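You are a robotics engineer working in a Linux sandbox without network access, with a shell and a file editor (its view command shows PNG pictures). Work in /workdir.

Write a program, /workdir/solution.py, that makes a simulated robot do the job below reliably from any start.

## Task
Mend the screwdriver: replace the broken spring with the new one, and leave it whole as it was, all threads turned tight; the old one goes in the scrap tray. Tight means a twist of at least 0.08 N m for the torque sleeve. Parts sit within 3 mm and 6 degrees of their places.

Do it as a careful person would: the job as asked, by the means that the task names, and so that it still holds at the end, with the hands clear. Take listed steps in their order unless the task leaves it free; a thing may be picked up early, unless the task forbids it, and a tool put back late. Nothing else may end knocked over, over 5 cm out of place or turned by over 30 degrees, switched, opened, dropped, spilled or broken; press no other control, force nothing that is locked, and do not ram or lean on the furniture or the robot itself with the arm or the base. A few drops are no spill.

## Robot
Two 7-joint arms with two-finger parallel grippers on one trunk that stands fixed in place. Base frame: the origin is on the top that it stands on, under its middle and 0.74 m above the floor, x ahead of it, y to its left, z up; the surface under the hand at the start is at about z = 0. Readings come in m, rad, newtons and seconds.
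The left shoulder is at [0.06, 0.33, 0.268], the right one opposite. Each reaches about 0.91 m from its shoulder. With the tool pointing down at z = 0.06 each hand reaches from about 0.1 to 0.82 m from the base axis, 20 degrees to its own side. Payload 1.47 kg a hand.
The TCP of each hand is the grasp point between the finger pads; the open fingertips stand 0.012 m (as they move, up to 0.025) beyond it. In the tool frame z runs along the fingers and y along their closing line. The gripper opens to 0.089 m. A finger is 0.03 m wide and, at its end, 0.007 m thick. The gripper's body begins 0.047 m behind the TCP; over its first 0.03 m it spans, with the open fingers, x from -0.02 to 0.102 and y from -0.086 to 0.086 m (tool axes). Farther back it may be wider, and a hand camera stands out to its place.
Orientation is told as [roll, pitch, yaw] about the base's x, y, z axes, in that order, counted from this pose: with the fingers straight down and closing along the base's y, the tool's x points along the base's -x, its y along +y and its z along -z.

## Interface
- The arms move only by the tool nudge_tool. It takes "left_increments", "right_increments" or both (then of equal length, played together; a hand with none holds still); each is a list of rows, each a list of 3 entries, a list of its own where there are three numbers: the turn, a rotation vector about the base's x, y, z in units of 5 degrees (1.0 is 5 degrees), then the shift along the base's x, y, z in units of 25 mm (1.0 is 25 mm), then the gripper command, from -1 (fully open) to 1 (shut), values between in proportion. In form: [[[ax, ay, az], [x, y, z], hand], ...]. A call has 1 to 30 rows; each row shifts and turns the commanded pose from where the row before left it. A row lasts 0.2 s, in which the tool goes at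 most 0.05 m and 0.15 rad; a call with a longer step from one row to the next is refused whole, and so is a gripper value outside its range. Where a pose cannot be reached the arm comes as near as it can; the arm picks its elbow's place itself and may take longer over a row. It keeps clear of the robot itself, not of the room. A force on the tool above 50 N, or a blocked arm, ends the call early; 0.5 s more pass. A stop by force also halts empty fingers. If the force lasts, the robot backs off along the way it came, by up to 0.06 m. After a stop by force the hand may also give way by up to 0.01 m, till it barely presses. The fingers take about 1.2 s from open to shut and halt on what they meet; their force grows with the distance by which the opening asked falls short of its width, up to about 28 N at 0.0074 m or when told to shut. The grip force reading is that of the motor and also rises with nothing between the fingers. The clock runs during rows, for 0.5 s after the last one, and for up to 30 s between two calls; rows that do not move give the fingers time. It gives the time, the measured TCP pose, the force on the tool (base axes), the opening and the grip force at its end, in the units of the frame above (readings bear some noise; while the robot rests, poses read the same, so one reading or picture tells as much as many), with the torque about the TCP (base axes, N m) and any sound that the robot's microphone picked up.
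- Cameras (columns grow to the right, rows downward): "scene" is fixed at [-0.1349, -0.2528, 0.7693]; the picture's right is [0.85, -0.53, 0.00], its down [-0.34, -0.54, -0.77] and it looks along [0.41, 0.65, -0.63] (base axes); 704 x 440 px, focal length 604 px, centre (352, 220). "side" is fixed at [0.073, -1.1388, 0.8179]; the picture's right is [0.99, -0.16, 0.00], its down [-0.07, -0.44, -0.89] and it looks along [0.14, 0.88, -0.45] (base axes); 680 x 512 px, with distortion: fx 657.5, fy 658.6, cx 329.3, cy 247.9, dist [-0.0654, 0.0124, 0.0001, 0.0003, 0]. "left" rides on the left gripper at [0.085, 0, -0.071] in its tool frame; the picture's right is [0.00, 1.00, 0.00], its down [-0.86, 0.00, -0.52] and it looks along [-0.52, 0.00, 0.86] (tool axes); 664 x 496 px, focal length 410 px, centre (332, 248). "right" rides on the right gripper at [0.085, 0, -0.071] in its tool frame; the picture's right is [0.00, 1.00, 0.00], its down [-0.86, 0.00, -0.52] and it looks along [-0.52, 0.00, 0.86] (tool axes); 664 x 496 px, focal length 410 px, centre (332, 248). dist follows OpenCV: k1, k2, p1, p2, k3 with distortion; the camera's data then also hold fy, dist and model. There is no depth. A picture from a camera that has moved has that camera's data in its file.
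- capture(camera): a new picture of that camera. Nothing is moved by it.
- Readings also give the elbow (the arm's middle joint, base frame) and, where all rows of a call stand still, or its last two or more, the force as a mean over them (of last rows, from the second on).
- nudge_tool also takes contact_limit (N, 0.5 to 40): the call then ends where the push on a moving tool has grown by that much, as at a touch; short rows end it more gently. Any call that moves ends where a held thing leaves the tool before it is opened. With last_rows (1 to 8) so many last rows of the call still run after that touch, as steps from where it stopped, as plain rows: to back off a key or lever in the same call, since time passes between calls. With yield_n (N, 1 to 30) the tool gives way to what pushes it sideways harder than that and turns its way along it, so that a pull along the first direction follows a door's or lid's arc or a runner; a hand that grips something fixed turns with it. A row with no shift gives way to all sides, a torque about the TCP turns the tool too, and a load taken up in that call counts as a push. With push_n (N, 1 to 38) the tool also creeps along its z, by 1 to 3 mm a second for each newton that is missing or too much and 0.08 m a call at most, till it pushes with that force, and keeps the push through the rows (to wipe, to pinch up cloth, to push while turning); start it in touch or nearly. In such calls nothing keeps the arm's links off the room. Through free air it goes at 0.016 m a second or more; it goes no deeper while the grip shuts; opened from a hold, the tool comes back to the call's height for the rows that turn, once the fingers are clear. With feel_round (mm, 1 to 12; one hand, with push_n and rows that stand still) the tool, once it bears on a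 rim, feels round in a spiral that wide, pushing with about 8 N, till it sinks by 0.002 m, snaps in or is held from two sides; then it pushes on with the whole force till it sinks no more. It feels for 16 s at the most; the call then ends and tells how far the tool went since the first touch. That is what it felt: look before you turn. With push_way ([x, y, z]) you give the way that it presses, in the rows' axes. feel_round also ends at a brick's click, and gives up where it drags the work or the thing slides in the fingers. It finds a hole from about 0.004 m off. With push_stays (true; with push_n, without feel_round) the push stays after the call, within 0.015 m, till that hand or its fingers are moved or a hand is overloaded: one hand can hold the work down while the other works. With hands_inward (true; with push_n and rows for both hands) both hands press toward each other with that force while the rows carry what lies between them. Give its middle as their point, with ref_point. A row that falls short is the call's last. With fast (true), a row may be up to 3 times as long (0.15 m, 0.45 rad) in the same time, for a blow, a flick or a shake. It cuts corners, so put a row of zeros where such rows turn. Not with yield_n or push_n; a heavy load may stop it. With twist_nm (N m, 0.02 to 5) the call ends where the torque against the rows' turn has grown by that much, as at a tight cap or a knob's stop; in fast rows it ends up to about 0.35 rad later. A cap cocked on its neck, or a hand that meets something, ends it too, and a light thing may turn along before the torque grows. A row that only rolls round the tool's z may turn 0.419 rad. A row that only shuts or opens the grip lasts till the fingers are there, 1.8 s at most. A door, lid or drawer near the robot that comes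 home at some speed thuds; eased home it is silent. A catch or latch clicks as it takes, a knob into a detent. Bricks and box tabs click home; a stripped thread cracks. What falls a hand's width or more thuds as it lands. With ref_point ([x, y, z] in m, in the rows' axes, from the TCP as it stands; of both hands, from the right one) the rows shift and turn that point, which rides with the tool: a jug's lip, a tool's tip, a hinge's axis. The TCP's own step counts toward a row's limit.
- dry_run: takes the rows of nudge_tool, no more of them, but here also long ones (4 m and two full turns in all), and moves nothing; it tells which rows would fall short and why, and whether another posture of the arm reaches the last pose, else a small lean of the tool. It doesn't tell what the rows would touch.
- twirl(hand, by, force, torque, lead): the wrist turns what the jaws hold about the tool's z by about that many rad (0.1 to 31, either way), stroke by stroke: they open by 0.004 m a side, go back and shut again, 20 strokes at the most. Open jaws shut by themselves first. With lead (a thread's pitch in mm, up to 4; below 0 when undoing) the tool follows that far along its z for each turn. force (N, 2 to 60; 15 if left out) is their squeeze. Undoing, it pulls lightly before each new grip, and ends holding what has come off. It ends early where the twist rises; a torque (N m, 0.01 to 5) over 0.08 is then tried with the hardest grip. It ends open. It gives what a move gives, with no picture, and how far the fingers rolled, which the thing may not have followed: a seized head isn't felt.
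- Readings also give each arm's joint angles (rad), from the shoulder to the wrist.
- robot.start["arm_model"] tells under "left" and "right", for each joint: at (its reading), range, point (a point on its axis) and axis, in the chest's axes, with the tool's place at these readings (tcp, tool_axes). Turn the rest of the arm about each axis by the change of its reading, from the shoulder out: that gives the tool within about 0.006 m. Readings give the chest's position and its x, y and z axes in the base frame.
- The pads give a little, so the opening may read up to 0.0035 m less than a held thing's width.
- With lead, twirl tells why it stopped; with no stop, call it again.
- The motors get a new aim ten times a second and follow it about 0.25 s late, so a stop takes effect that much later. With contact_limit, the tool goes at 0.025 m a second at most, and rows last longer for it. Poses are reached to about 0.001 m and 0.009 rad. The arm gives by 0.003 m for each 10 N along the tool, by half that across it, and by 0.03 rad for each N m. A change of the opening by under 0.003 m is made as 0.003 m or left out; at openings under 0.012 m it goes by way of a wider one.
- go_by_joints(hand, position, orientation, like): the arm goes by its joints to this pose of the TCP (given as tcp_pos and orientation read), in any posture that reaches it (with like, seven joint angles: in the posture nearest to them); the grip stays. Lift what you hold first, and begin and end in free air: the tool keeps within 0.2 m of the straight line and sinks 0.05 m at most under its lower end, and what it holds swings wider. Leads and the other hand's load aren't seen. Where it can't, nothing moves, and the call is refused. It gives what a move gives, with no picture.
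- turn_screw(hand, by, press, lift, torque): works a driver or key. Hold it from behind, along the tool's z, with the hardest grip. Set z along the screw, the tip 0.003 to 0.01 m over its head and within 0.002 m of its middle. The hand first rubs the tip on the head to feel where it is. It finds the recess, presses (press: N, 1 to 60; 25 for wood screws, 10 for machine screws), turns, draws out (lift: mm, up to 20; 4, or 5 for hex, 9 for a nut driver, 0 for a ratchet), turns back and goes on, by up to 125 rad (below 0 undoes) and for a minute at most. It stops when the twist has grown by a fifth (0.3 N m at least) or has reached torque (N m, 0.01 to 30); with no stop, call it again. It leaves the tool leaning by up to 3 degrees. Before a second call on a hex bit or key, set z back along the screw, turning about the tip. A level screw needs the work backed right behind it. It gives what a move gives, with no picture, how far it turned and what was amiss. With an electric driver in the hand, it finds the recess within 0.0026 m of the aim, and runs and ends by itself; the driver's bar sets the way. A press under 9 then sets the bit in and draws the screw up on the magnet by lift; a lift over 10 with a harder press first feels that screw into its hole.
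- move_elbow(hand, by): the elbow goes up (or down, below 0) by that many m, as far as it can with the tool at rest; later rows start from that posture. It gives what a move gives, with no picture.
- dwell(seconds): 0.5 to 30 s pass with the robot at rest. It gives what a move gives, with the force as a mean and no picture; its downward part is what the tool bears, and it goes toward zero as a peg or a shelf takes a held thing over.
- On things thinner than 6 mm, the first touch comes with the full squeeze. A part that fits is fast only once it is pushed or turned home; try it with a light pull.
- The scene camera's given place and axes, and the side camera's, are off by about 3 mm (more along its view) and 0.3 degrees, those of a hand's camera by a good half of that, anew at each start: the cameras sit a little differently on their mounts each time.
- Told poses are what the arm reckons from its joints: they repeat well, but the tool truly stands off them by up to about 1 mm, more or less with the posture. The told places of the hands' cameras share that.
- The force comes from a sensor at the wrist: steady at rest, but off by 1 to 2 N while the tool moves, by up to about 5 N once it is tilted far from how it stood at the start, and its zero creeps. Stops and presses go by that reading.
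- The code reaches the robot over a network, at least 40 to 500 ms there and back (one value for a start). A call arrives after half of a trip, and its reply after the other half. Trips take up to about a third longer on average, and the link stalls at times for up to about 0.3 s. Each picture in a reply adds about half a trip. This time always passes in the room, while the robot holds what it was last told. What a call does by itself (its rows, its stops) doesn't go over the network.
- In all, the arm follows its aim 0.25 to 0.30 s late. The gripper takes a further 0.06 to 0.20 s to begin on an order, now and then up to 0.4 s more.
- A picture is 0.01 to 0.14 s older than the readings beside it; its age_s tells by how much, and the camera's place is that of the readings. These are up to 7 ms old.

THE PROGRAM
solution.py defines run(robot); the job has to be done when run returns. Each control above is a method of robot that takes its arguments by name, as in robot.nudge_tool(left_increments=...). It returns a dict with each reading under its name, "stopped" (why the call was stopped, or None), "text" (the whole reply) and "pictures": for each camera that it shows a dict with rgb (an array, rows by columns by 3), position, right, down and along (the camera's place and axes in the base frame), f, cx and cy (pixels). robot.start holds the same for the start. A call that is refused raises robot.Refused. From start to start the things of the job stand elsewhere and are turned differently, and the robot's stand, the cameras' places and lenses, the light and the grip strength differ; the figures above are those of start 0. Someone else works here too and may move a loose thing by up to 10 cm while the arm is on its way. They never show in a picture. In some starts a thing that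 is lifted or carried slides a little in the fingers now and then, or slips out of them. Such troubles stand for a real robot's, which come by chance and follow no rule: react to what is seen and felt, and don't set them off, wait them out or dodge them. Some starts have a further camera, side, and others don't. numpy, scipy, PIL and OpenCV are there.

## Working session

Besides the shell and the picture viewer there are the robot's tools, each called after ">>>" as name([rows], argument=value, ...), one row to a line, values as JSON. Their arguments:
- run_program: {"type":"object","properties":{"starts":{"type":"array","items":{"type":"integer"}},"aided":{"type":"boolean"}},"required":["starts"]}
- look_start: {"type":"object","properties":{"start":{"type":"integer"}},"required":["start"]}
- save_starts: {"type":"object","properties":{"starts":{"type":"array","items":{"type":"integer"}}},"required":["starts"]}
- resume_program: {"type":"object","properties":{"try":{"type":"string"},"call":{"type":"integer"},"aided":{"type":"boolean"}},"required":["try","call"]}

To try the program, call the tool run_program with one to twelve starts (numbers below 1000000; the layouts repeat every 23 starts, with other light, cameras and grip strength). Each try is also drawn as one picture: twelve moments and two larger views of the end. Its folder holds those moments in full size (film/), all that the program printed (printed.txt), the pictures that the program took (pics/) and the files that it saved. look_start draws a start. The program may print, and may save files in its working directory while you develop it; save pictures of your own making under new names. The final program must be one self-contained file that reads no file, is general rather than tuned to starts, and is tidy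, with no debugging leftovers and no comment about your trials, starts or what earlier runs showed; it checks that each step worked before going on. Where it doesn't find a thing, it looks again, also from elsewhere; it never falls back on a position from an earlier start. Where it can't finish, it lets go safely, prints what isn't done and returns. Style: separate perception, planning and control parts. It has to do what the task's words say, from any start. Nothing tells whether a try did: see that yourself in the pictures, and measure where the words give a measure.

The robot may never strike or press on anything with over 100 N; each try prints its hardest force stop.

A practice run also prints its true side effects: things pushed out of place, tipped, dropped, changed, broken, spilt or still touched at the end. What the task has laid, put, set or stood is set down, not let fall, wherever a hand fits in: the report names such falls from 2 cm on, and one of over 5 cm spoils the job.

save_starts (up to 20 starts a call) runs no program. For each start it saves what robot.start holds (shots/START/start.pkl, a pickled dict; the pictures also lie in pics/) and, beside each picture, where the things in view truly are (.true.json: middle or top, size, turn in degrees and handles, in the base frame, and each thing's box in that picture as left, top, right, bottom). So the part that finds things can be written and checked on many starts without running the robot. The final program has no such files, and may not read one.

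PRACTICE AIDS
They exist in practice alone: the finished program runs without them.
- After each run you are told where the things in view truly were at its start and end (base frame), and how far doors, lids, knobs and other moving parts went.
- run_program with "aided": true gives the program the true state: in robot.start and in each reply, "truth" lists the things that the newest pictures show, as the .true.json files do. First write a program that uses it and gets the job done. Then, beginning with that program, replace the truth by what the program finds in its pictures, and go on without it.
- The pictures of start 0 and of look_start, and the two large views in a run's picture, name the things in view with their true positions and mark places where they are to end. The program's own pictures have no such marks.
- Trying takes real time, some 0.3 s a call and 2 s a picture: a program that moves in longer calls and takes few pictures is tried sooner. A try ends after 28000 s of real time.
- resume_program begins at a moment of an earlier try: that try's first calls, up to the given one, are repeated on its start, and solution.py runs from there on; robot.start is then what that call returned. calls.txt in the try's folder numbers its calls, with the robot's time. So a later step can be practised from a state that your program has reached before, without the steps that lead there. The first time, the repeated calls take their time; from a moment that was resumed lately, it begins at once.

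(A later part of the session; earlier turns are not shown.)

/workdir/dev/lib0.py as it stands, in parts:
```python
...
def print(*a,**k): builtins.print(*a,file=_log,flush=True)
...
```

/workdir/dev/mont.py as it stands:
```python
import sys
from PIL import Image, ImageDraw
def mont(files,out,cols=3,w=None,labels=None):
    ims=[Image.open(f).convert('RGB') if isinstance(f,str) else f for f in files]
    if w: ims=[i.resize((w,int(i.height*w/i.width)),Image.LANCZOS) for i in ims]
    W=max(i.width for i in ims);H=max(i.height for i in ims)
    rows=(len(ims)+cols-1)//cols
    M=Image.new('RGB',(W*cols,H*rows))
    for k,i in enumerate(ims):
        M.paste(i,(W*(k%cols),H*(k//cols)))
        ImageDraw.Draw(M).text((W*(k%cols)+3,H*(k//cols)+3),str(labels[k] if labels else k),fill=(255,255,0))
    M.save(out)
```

View /workdir/start0/pics/000_scene.png

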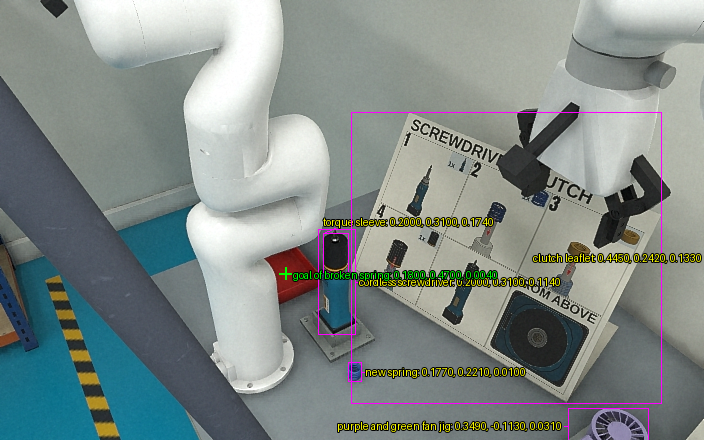

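```bash
cd /workdir && cat dev/t2.py && cat dev/exp1.py && ls runs runs/009_start3 runs/009_start3/pics && nproc && free -g && python3 -c "
import pickle
s=pickle.load(open('shots/0/start.pkl','rb'))
print(s.keys()); print(s['arm_model']); print({k:v for k,v in s['pictures']['left'].items() if k!='rgb'})
" && cat shots/0/pics/000_scene.true.json | head -c 3000
```

```text
import sys,pickle; sys.path.insert(0,'/workdir/dev')
exec(open('/workdir/src/a_base.py').read())
from mont import *
LINKS=[(0,(0,0,-0.22),(0,0,0),0.048),(1,(0,0,0),(0,-0.06,0),0.05),(2,(0,-0.07,0),(0,-0.07,0.09),0.05),(2,(0,-0.07,0.09),(0,0,0.12),0.048),(2,(0,0,0.12),(0,0,0.2),0.048),
(3,(0,0,0.2),(0.0525,0.06,0.293),0.046),(4,(0.0525,0.06,0.293),(0.0525,0,0.293),0.046),(4,(0.0525,0,0.293),(-0.025,0,0.37),0.045),(4,(-0.025,0,0.37),(-0.025,0,0.5),0.042),(5,(-0.025,0,0.5),(-0.025,-0.055,0.6355),0.04),
(6,(-0.025,0,0.6355),(-0.101,0,0.6355),0.041),(6,(-0.101,0,0.6355),(-0.101,0,0.73),0.041),(6,(-0.025,0,0.6355),(-0.101,0,0.69),0.04)]
def boxes(o):
    t=finger_reach(o);k=0.06+0.29*o
    B=[((-0.022,-0.055,-0.08),(0.022,0.055,-0.047)),((-0.034,-0.053,-0.15),(0.034,0.053,-0.08)),((-0.06,-0.021,-0.122),(-0.03,0.021,-0.08)),((0.072,-0.016,-0.097),(0.105,0.016,-0.064)),((0.03,-0.006,-0.13),(0.08,0.006,-0.09)),((-0.01,0.035,-0.175),(0.01,0.055,-0.155))]
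    for s in(1,-1):
        B+=[((-0.015,s*o/2,t-0.012),(0.015,s*(o/2+0.007),t)),((-0.015,s*o/2,t-0.05),(0.015,s*(o/2+0.015),t-0.012)),((-0.01,s*o/2,-0.06),(0.01,s*k,-0.03))]
    return B
from lib0 import Arm,R_of
ims=[]
for run,s,idx in(('007_start22',22,[0,2,4,8]),('007_start14',14,[1,9])):
  st=pickle.load(open(f'/workdir/shots/{s}/start.pkl','rb'));D=pickle.load(open(f'/workdir/runs/{run}/D.pkl','rb'))
  a=Arm(st,'left');_,_,P0,A0=a.fk(np.zeros(7))
  for i in idx:
    r=D[i];(n,p),=r['pictures'].items();im=cv2.resize(p['rgb'],None,fx=2,fy=2)
    def pr(w):
        d=(w-p['position'])@np.c_[p['right'],p['down'],p['along']]; return 2*(d[...,:2]/d[...,2:]*p['f']+[p['cx'],p['cy']]),d[...,2]
    r=dict(r); pp,yw,q0,g=([0.28,0.25,0.33],np.pi,[0.1,-0.9,0.1,2.4,0.1,1.6,0.2],.036) if i<4 else ([0.28,0.25,0.33],np.pi/2,[0.6,-0.9,-0.2,2.4,-0.1,1.6,-1.1],.089 if i==8 else .036) if i<9 else ([0.17,0.11,0.035],2.1,[0.6,-0.4,0.65,3.0,0.5,0.5,-0.25],.036)
    r.update({'left_tcp_pos':pp,'left_orientation':[0,0,yw],'left_finger_gap':g}); q=a.ik(np.array(pp),R_of([0,0,yw]),q0);R=np.eye(3);t=np.zeros(3);F=[(R,t)]
    for j in range(7):
        Ri=turn(A0[j]*q[j]);t=t+R@(P0[j]-Ri@P0[j]);R=R@Ri;F.append((R,t))
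    m=np.zeros(im.shape[:2],np.uint8)
    for l,u,v,rad in LINKS:
        for w in np.linspace(u,v,12):
            c,d=pr(F[l][0]@(w+P0[0])+F[l][1]); cv2.circle(m,tuple(c.astype(int)),int(2*rad*p['f']/d),1,-1)
    cv2.drawContours(im,cv2.findContours(m,cv2.RETR_LIST,1)[0],-1,(255,0,0),2)
    T=Pose(np.array(r['left_tcp_pos']),R_of(r['left_orientation']))
    for lo,hi in boxes(r['left_finger_gap']):
        c=np.array([[x,y,z] for x in(lo[0],hi[0]) for y in(lo[1],hi[1]) for z in(lo[2],hi[2])])
        cv2.polylines(im,[cv2.convexHull(pr(T.to_world(c))[0].astype(np.int32))],True,(0,255,0),2)
    ims.append(Image.fromarray(im))
mont(ims,'/workdir/tmp/a.png',3,500)
print(tool_axes(0.3,0.5),Pose(UP,tool_axes(0.3,0.5)).side,Pose(UP,tool_axes(0.3,0.5)).tilt)

print({k:v for k,v in D[0].items() if k not in('pictures','truth')})def TA(side,tilt=0): return rot([0,0,1],side+np.pi)@R0@rot([0,1,0],tilt)
def run(robot):
    c=Ctl(robot); h='left'; D=[]
    s=[t for t in robot.start['truth'] if t['name']=='torque sleeve'][0]['centre']
    def snap(cam='left'):
        r=robot.capture(camera=cam); D.append((r,dict(c.last,pictures=None)))
    c.move('right',[0.32,-0.17,0.42],step=0.045)
    a0=np.arctan2(s[1]-0.33,s[0]-0.06)
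    for i,a in enumerate(a0+np.array([0.7,-0.2,-1.0])):
        p=[0.06+0.26*np.cos(a),0.33+0.26*np.sin(a),0.38]
        if i==0: c.joints(h,p,TA(a,0.35),[-a,-1,0,2.3,0,1.5,0])
        else: c.move(h,p,TA(a,0.35),step=0.04)
        snap()
    snap('scene')
    c.move(h,[s[0],s[1],0.27],TA(a0),g=G(0.055));snap()
    c.move(h,[s[0],s[1],0.186]);snap()
    c.move(h,[s[0],s[1],0.186],TA(a0+1));snap()
    c.move(h,[s[0],s[1],0.186],TA(a0-1));snap()
    pickle.dump(D,open('D.pkl','wb'))
runs:
003_start0
004_start0
005_start0
006_start0
007_start14
007_start22
008_start0
008_start1
008_start2
009_start12
009_start17
009_start20
009_start21
009_start3
009_start5
009_start8
009_start9

runs/009_start3:
D.pkl
calls.txt
film
film.png
log.txt
pics
printed.txt
solution.py

runs/009_start3/pics:
000_left.json
000_left.png
000_right.json
000_right.png
000_scene.json
000_scene.png
000_side.json
000_side.png
003_left.json
003_left.png
006_left.json
006_left.png
009_left.json
009_left.png
010_scene.json
010_scene.png
012_left.json
012_left.png
015_left.json
015_left.png
017_left.json
017_left.png
020_left.json
020_left.png
2
               total        used        free      shared  buff/cache   available
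Mem:               3           0           3           0           0           3
Swap:              0           0           0
dict_keys(['stopped', 'text', 'time', 'left_tcp_pos', 'left_orientation', 'left_force', 'left_moment', 'left_finger_gap', 'left_gripper_force', 'left_joint angles', 'left_elbow', 'right_tcp_pos', 'right_orientation', 'right_force', 'right_moment', 'right_finger_gap', 'right_gripper_force', 'right_joint angles', 'right_elbow', 'chest position', 'chest axes', 'pictures', 'arm_model'])
{'left': {'at': [-1.48929, -0.25499, -0.05096, 1.89787, -0.01309, 1.49837, 1.60518], 'range': [[-3.05433, 3.05433], [-2.02458, 2.05949], [-3.05433, 3.05433], [-0.05236, 3.15905], [-3.05433, 3.05433], [-1.65806, 3.10669], [-3.05433, 3.05433]], 'point': [[0.06, 0.33, 0.0], [0.06, 0.33, 0.0], [0.054, 0.2563, 0.2836], [0.0555, 0.3071, 0.2968], [0.066, 0.6542, 0.3493], [0.066, 0.6542, 0.3493], [0.0685, 0.7301, 0.2523]], 'axis': [[0.0, 0.0, -1.0], [-0.9967, 0.0814, 0.0], [0.0205, 0.2514, -0.9677], [-0.9994, 0.0322, -0.0128], [-0.0331, -0.9968, 0.0723], [-0.9995, 0.0332, 0.0003], [0.0003, -0.0001, 1.0]], 'slides': [False, False, False, False, False, False, False], 'tcp': [0.0684, 0.7302, 0.1025], 'tool_axes': [[-1.0, -0.0011, 0.0003], [-0.0011, 1.0, 0.0001], [-0.0003, 0.0001, -1.0]]}, 'right': {'at': [0.87563, -0.07959, 0.07784, 1.66784, 0.00506, 1.55317, -2.18829], 'range': [[-3.05433, 3.05433], [-2.02458, 2.05949], [-3.05433, 3.05433], [-0.05236, 3.15905], [-3.05433, 3.05433], [-1.65806, 3.10669], [-3.05433, 3.05433]], 'point': [[0.06, -0.33, 0.0], [0.06, -0.33, 0.0], [0.0451, -0.3479, 0.2921], [0.0754, -0.3052, 0.2963], [0.2741, -0.0246, 0.3677], [0.2741, -0.0246, 0.3677], [0.3182, 0.0372, 0.2707]], 'axis': [[0.0, 0.0, 1.0], [-0.7679, 0.6405, 0.0], [-0.0509, -0.0611, 0.9968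], [-0.8153, 0.5791, -0.0062], [0.5791, 0.8151, -0.0177], [-0.8152, 0.5791, -0.0011], [0.0008, -0.0008, -1.0]], 'slides': [False, False, False, False, False, False, False], 'tcp': [0.3183, 0.0371, 0.1209], 'tool_axes': [[-1.0, 0.0002, -0.0008], [0.0002, 1.0, -0.0008], [0.0008, -0.0008, -1.0]]}}
{'position': array([-0.0161,  0.7313,  0.4404]), 'right': array([-1.3e-03,  1.0e+00,  1.0e-04]), 'down': array([0.8554, 0.0011, 0.518 ]), 'along': array([ 5.180e-01,  7.000e-04, -8.554e-01]), 'f': 409.5, 'cx': 332.0, 'cy': 248.0, 'age_s': 0.02}
{"time_s": 0.0, "things": [{"name": "new spring", "centre": [0.177, 0.221, 0.01], "size": [0.021, 0.02, 0.02], "yaw": 125.0, "tilt": 0, "foot_top_z": [0.0, 0.02], "box": [348, 362, 361, 381]}, {"name": "torque sleeve", "centre": [0.2, 0.31, 0.174], "size": [0.036, 0.036, 0.045], "yaw": -90.0, "tilt": 0, "foot_top_z": [0.152, 0.197], "box": [323, 233, 348, 272]}, {"name": "scrap tray", "top": [0.18, 0.47, 0.004], "size": [0.114, 0.094], "yaw": -90.0}, {"name": "clutch leaflet", "centre": [0.445, 0.242, 0.133], "size": [0.42, 0.193, 0.265], "yaw": -74.0, "tilt": 0, "foot_top_z": [0.0, 0.265], "box": [351, 112, 661, 403]}, {"name": "purple and green fan jig", "centre": [0.349, -0.113, 0.031], "size": [0.164, 0.178, 0.061], "yaw": -90.0, "tilt": 0, "foot_top_z": [0.0, 0.061], "box": [568, 408, 648, 440]}, {"name": "wide white plug", "centre": [0.202, -0.109, 0.005], "size": [0.017, 0.01, 0.044], "yaw": -90.0, "tilt": 90, "foot_top_z": [0.0, 0.01]}, {"name": "cordless screwdriver", "centre": [0.2, 0.31, 0.114], "size": [0.05, 0.042, 0.211], "yaw": -90.0, "tilt": 0, "foot_top_z": [0.008, 0.219], "box": [318, 229, 355, 334]}, {"name": "narrow white plug", "centre": [0.201, -0.156, 0.005], "size": [0.013, 0.01, 0.042], "yaw": -90.0, "tilt": 90, "foot_top_z":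 [0.0, 0.01]}]}
```

```bash
cd /workdir && python3 - <<'E'
import sys; sys.path.insert(0,'dev')
from mont import *
import glob
fs=sorted(glob.glob('runs/009_start12/pics/0[012]*_left.png'))[1:]+['runs/009_start12/pics/010_scene.png']
mont(fs,'tmp/a.png',4,480)
print(sorted(glob.glob('runs/008_start2/pics/*.png')))
fs=sorted(glob.glob('runs/008_start2/pics/*.png'))[3:]
mont(fs,'tmp/b.png',4,480,[f[-14:] for f in fs])
E
```

```text
Traceback (most recent call last):
  File "<stdin>", line 5, in <module>
  File "/workdir/dev/mont.py", line 4, in mont
    ims=[Image.open(f).convert('RGB') if isinstance(f,str) else f for f in files]
         ~~~~~~~~~~^^^
FileNotFoundError: [Errno 2] No such file or directory: 'runs/009_start12/pics/010_scene.png'
```

View /workdir/tmp/a.png

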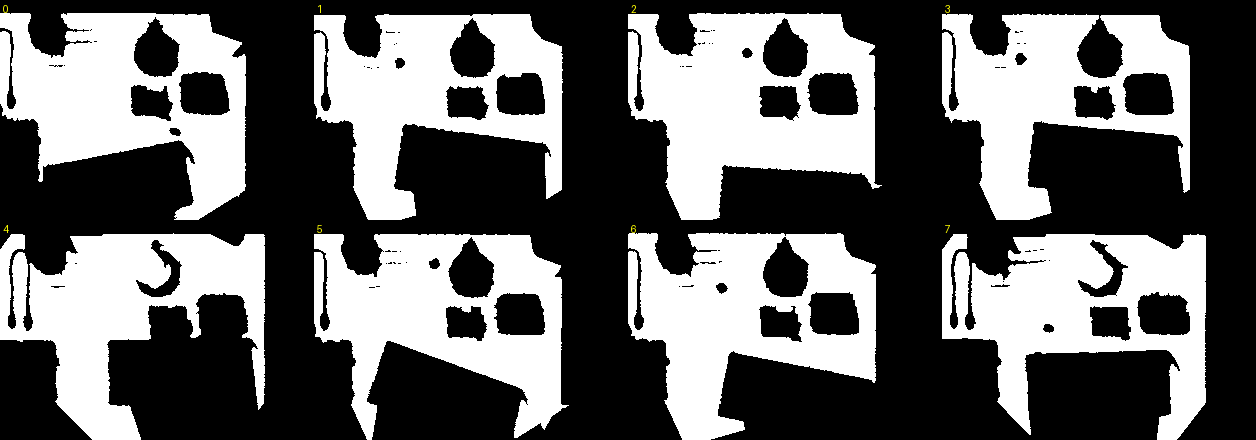

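View /workdir/tmp/b.png

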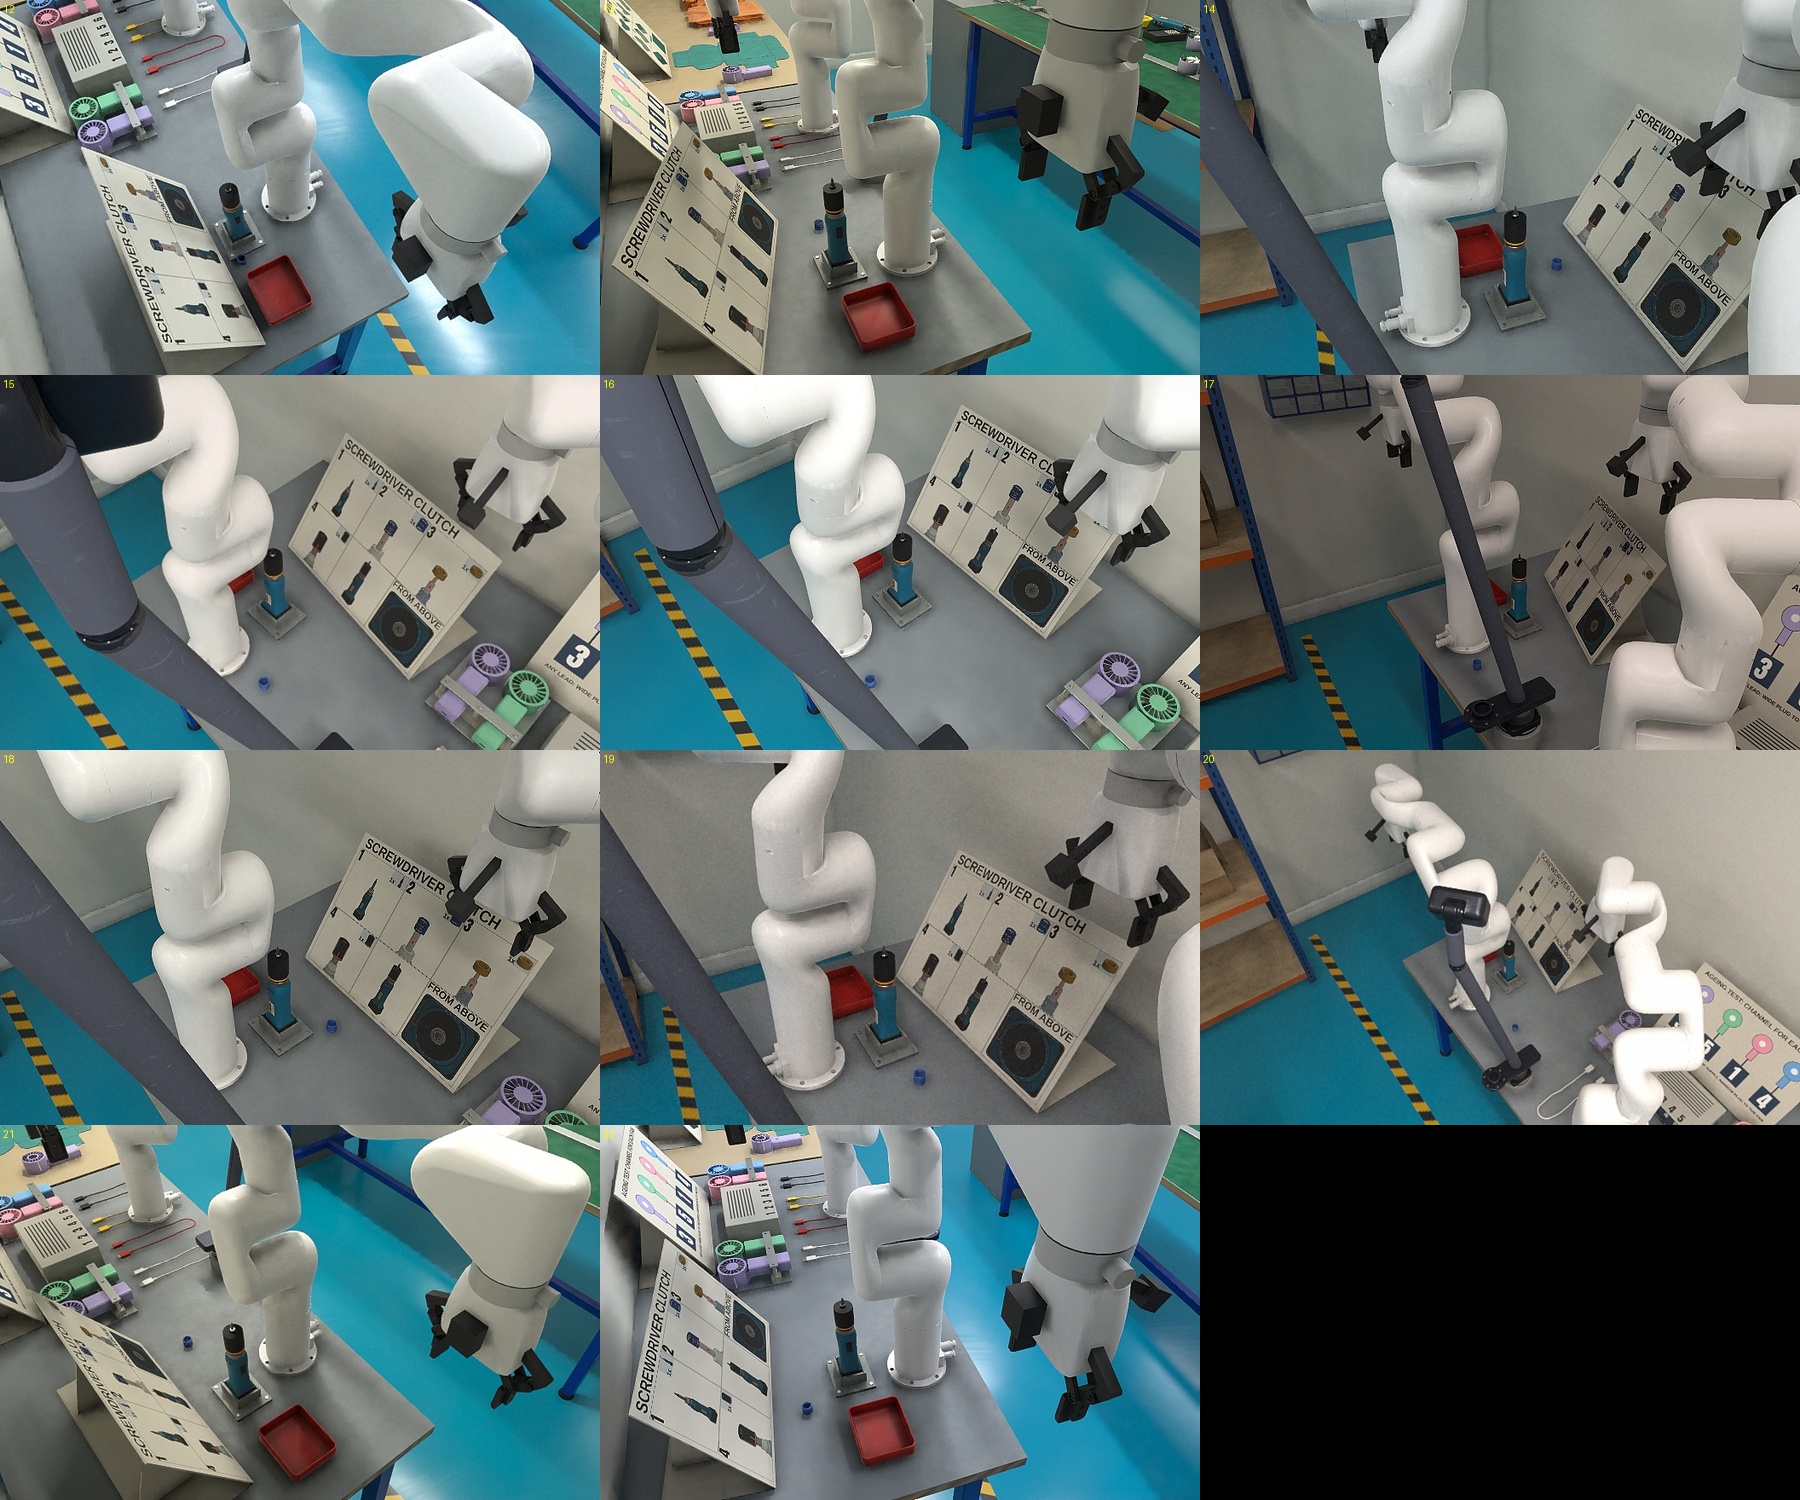

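```bash
cd /workdir && python3 - <<'E'
import sys; sys.path.insert(0,'dev')
from mont import *
import glob,pickle
D=pickle.load(open('runs/009_start12/D.pkl','rb'))
ims=[Image.fromarray(list(r['pictures'].values())[0]['rgb']) for r,l in D]
fs=sorted(glob.glob('runs/008_start2/pics/*.png'))
print(fs)
mont([ims[0],ims[1],ims[2],ims[4],ims[5]]+['runs/005_start0/pics/031_left.png']+[f for f in fs if 'left' in f][1:4],'tmp/a.png',3,560)
E
```

```text
['runs/008_start2/pics/000_left.png', 'runs/008_start2/pics/000_right.png', 'runs/008_start2/pics/000_scene.png', 'runs/008_start2/pics/000_side.png', 'runs/008_start2/pics/007_left.png', 'runs/008_start2/pics/018_left.png', 'runs/008_start2/pics/021_left.png', 'runs/008_start2/pics/024_left.png', 'runs/008_start2/pics/030_left.png', 'runs/008_start2/pics/035_left.png', 'runs/008_start2/pics/040_left.png', 'runs/008_start2/pics/044_left.png', 'runs/008_start2/pics/050_left.png', 'runs/008_start2/pics/054_left.png']
```

View /workdir/tmp/a.png

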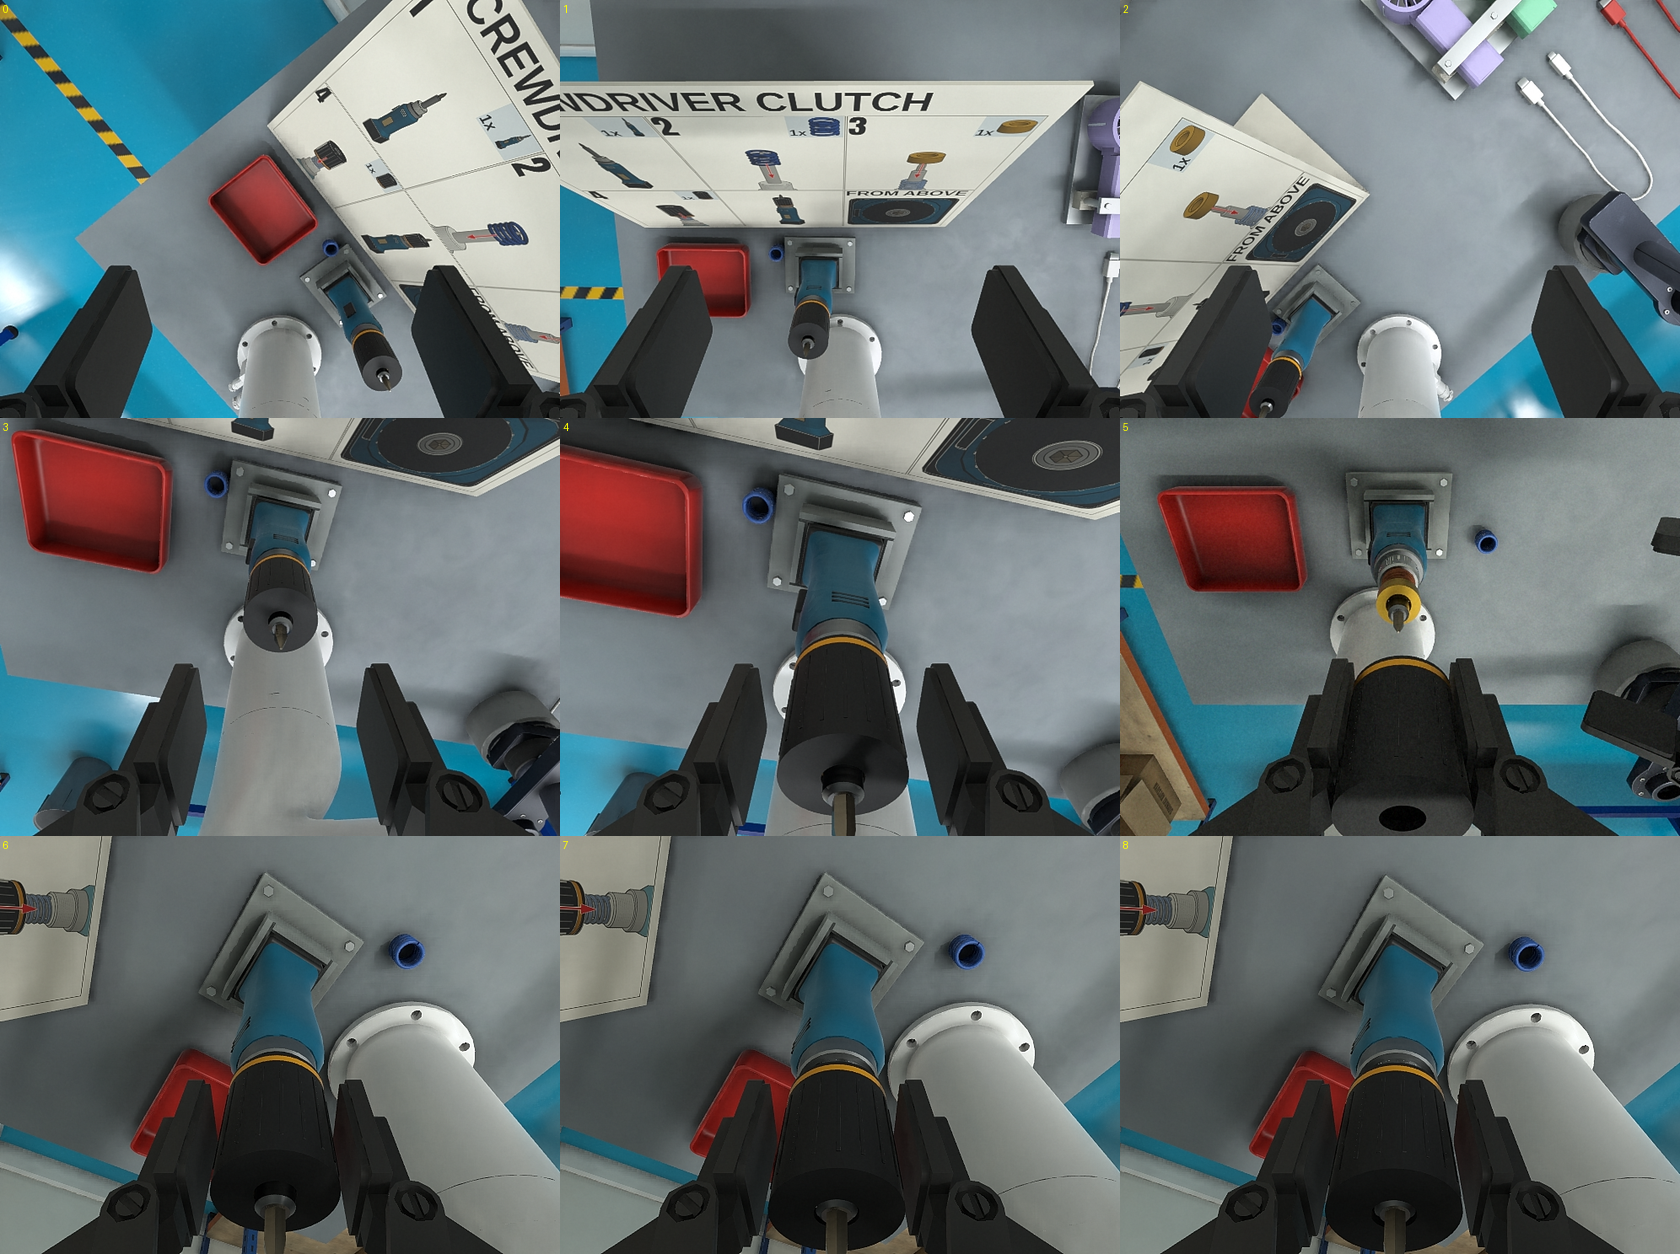

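```bash
cd /workdir && sed -n '/^Ctl.show=brief/,$p' runs/008_start2/solution.py && cut -c1-230 runs/008_start2/log.txt | sed -n '1,70p'
```

```text
Ctl.show=brief
def run(robot):
    c=Ctl(robot); h='left'; z0=robot.start['left_tcp_pos'][2]
    mode=0 if abs(z0-0.3706)<.001 else 1 if abs(z0-0.3525)<.001 else 2
    def sh(tag=''):
        l=c.last; print(tag,l['time'],l[h+'_tcp_pos'],l[h+'_orientation'][2],l.get(h+'_mean force',l[h+'_force']),l[h+'_moment'][2],l[h+'_finger_gap'],l[h+'_gripper_force'],(l['stopped'] or '')[:90],[(k,v) for k,v in l.items() if not k.startswith(('left','right','chest')) and k not in('time','text','pictures','stopped','truth','arm_model')] or '')
    Ctl.show=lambda *a:None
    def T():
        print('  T',[(t['name'][:8],t['centre'],t['yaw']) for t in robot.capture(camera='left')['truth'] if t['name'][:4] in('torq','cord','thru','brok')])
    c.joints('left',[0.2,0.31,0.30],R_of([0,0,np.pi]),[0,-1.3,0,2.7,0,1.7,0])
    c.move('left',[0.2,0.31,0.186],g=G(0.046))
    op=G(0.044)
    def roll(a,g,st=0.4):
        n=int(np.ceil(abs(a)/st)); return [[[0,0,np.degrees(a)/5/n],[0,0,0],g]]*n
    H=lambda g,n=1:[[[0,0,0],[0,0,0],g]]*n
    if mode==0:
        c.nudge(h,H(1,3)); sh()
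        for a in [0.03,0.03,0.1,0.2,0.3]+[-0.2]*2+[-0.05]*18:
            c.nudge(h,roll(a,1,0.1)+H(1,2)); sh(a)
        T()
    elif mode==1:
        c.nudge(h,roll(-1,op)+H(1)+roll(2,1)+H(op)); sh(); T()
        c.last=robot.twirl(hand=h,by=4,torque=0.12,lead=1.5); sh('twirl'); T()
        c.move(h,[0.2,0.31,0.186],R_of([0,0,np.pi]),g=op)
        c.nudge(h,H(1)+roll(1,1)+H(op)); sh(); T()
        g=G(0.034)
        c.nudge(h,H(g)); sh()
        c.nudge(h,roll(-2,g,0.1),twist_nm=0.06); sh(); T()
    else:
        c.nudge(h,roll(-1,op)); sh()
        for i in range(7):
            c.nudge(h,(H(G(0.028))+roll(2,G(0.028))+H(op)+roll(-2,op))*2); sh(); 
            if i in(0,5,6):T()
        c.nudge(h,roll(1,op)+H(1)); sh()
        c.move(h,[0.2,0.31,0.26],step=0.01); T()
        for dx,dy in((0,0),(1.5,0),(0,1.5),(-2.5,0),(0,-2.5),(3.5,0)):
            p=np.array([0.2+dx/1e3,0.31+dy/1e3,0])
            c.move(h,p+[0,0,0.23]);c.move(h,p+[0,0,0.18],contact_limit=3,step=0.004); sh((dx,dy)); c.move(h,p+[0,0,0.26],step=0.01); T()
 5.3 [0.2002, 0.3102, 0.1864] 2.138 [-0.4, 0.3, 0.5] -0.02 0.0428 0.2  
 12.8 [0.2, 0.3105, 0.1864] 2.135 [0.1, 0.5, 0.5] 0.0 0.0435 0.1  
  T [('torque s', [0.2, 0.31, 0.175], 137.0), ('cordless', [0.2, 0.31, 0.114], -89.0)]
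 20.3 [0.2006, 0.3107, 0.1859] 2.14 [0.0, 0.0, 0.1] 0.0 0.0435 0.0  
 27.5 [0.1998, 0.3104, 0.1861] 2.14 [-1.0, 0.0, 0.3] 0.01 0.0435 0.1  
 35.3 [0.2001, 0.3109, 0.1854] 2.14 [0.1, 0.3, -0.1] 0.01 0.044 0.1  
 42.9 [0.2004, 0.3109, 0.1861] 2.14 [0.0, 0.4, 0.1] 0.02 0.0435 0.1  
 50.8 [0.2004, 0.3107, 0.1856] 2.136 [0.0, 0.5, 0.1] 0.01 0.0435 0.1  
  T [('torque s', [0.2, 0.31, 0.18], -179.0), ('cordless', [0.2, 0.31, 0.114], -89.0)]
 58.1 [0.2001, 0.3107, 0.1858] 2.138 [0.0, 0.1, -0.2] 0.02 0.0445 0.1  
  T [('torque s', [0.2, 0.31, 0.18], 35.0), ('cordless', [0.2, 0.31, 0.114], -89.0)]
 60.6 [0.2005, 0.3105, 0.1864] -3.138 [0.2, -0.6, 1.7] 0.01 0.0355 28.2  
  T [('thrust r', [0.2, 0.31, 0.189], -90.0), ('torque s', [0.199, 0.31, 0.253], 35.0), ('broken s', [0.2, 0.31, 0.174], -90.0), ('cordless', [0.2, 0.31, 0.114], -89.0)]
(0, 0) 67.2 [0.2003, 0.3099, 0.1863] -3.14 [0.3, 0.9, 0.6] 0.0 0.0355 28.0 stopped in row 13 (left hand): the force on the tool changed by as much as was asked; the  [('stopped in row 13 (left hand)', "the force on the tool change
  T [('thrust r', [0.2, 0.31, 0.189], -98.0), ('torque s', [0.199, 0.31, 0.254], 35.0), ('broken s', [0.2, 0.311, 0.174], -93.0), ('cordless', [0.2, 0.31, 0.114], -90.0)]
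(1.5, 0) 73.8 [0.2012, 0.31, 0.1864] -3.14 [-0.9, 0.7, 0.6] 0.02 0.0355 27.9 stopped in row 13 (left hand): the force on the tool changed by as much as was asked; the  [('stopped in row 13 (left hand)', "the force on the tool chan
  T [('thrust r', [0.2, 0.31, 0.189], -90.0), ('torque s', [0.201, 0.31, 0.254], 35.0), ('broken s', [0.2, 0.31, 0.174], -90.0), ('cordless', [0.2, 0.31, 0.114], -90.0)]
(0, 1.5) 80.5 [0.2011, 0.3107, 0.1911] -3.139 [0.3, 0.2, 0.7] 0.0 0.0355 27.7 stopped in row 13 (left hand): the force on the tool changed by as much as was asked; the  [('stopped in row 13 (left hand)', "the force on the tool cha
  T [('thrust r', [0.2, 0.31, 0.189], -90.0), ('torque s', [0.198, 0.312, 0.253], 35.0), ('broken s', [0.2, 0.31, 0.174], -90.0), ('cordless', [0.2, 0.31, 0.114], -90.0)]
(-2.5, 0) 85.3 [0.1976, 0.31, 0.221] -3.138 [0.1, 0.3, -0.2] 0.0 0.0355 27.7 stopped in row 4 (left hand): the force on the tool changed by as much as was asked; the c [('stopped in row 4 (left hand)', "the force on the tool chang
  T [('thrust r', [0.199, 0.31, 0.189], -90.0), ('torque s', [0.197, 0.31, 0.254], 35.0), ('broken s', [0.199, 0.31, 0.174], -90.0), ('cordless', [0.2, 0.31, 0.114], -90.0)]
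(0, -2.5) 91.2 [0.2006, 0.3082, 0.1911] -3.14 [0.0, 1.0, 0.4] 0.0 0.0355 28.4 stopped in row 12 (left hand): the force on the tool changed by as much as was asked; the  [('stopped in row 12 (left hand)', "the force on the tool cha
  T [('thrust r', [0.2, 0.309, 0.189], -87.0), ('torque s', [0.199, 0.307, 0.254], 35.0), ('broken s', [0.199, 0.31, 0.174], -89.0), ('cordless', [0.2, 0.31, 0.114], -90.0)]
(3.5, 0) 96.0 [0.2037, 0.31, 0.2215] -3.14 [-0.3, 0.4, 0.5] 0.01 0.0355 27.7 stopped in row 4 (left hand): the force on the tool changed by as much as was asked; the c [('stopped in row 4 (left hand)', "the force on the tool chang
  T [('thrust r', [0.2, 0.309, 0.189], -87.0), ('torque s', [0.203, 0.31, 0.253], 35.0), ('broken s', [0.199, 0.309, 0.174], -89.0), ('cordless', [0.2, 0.31, 0.114], -90.0)]
```

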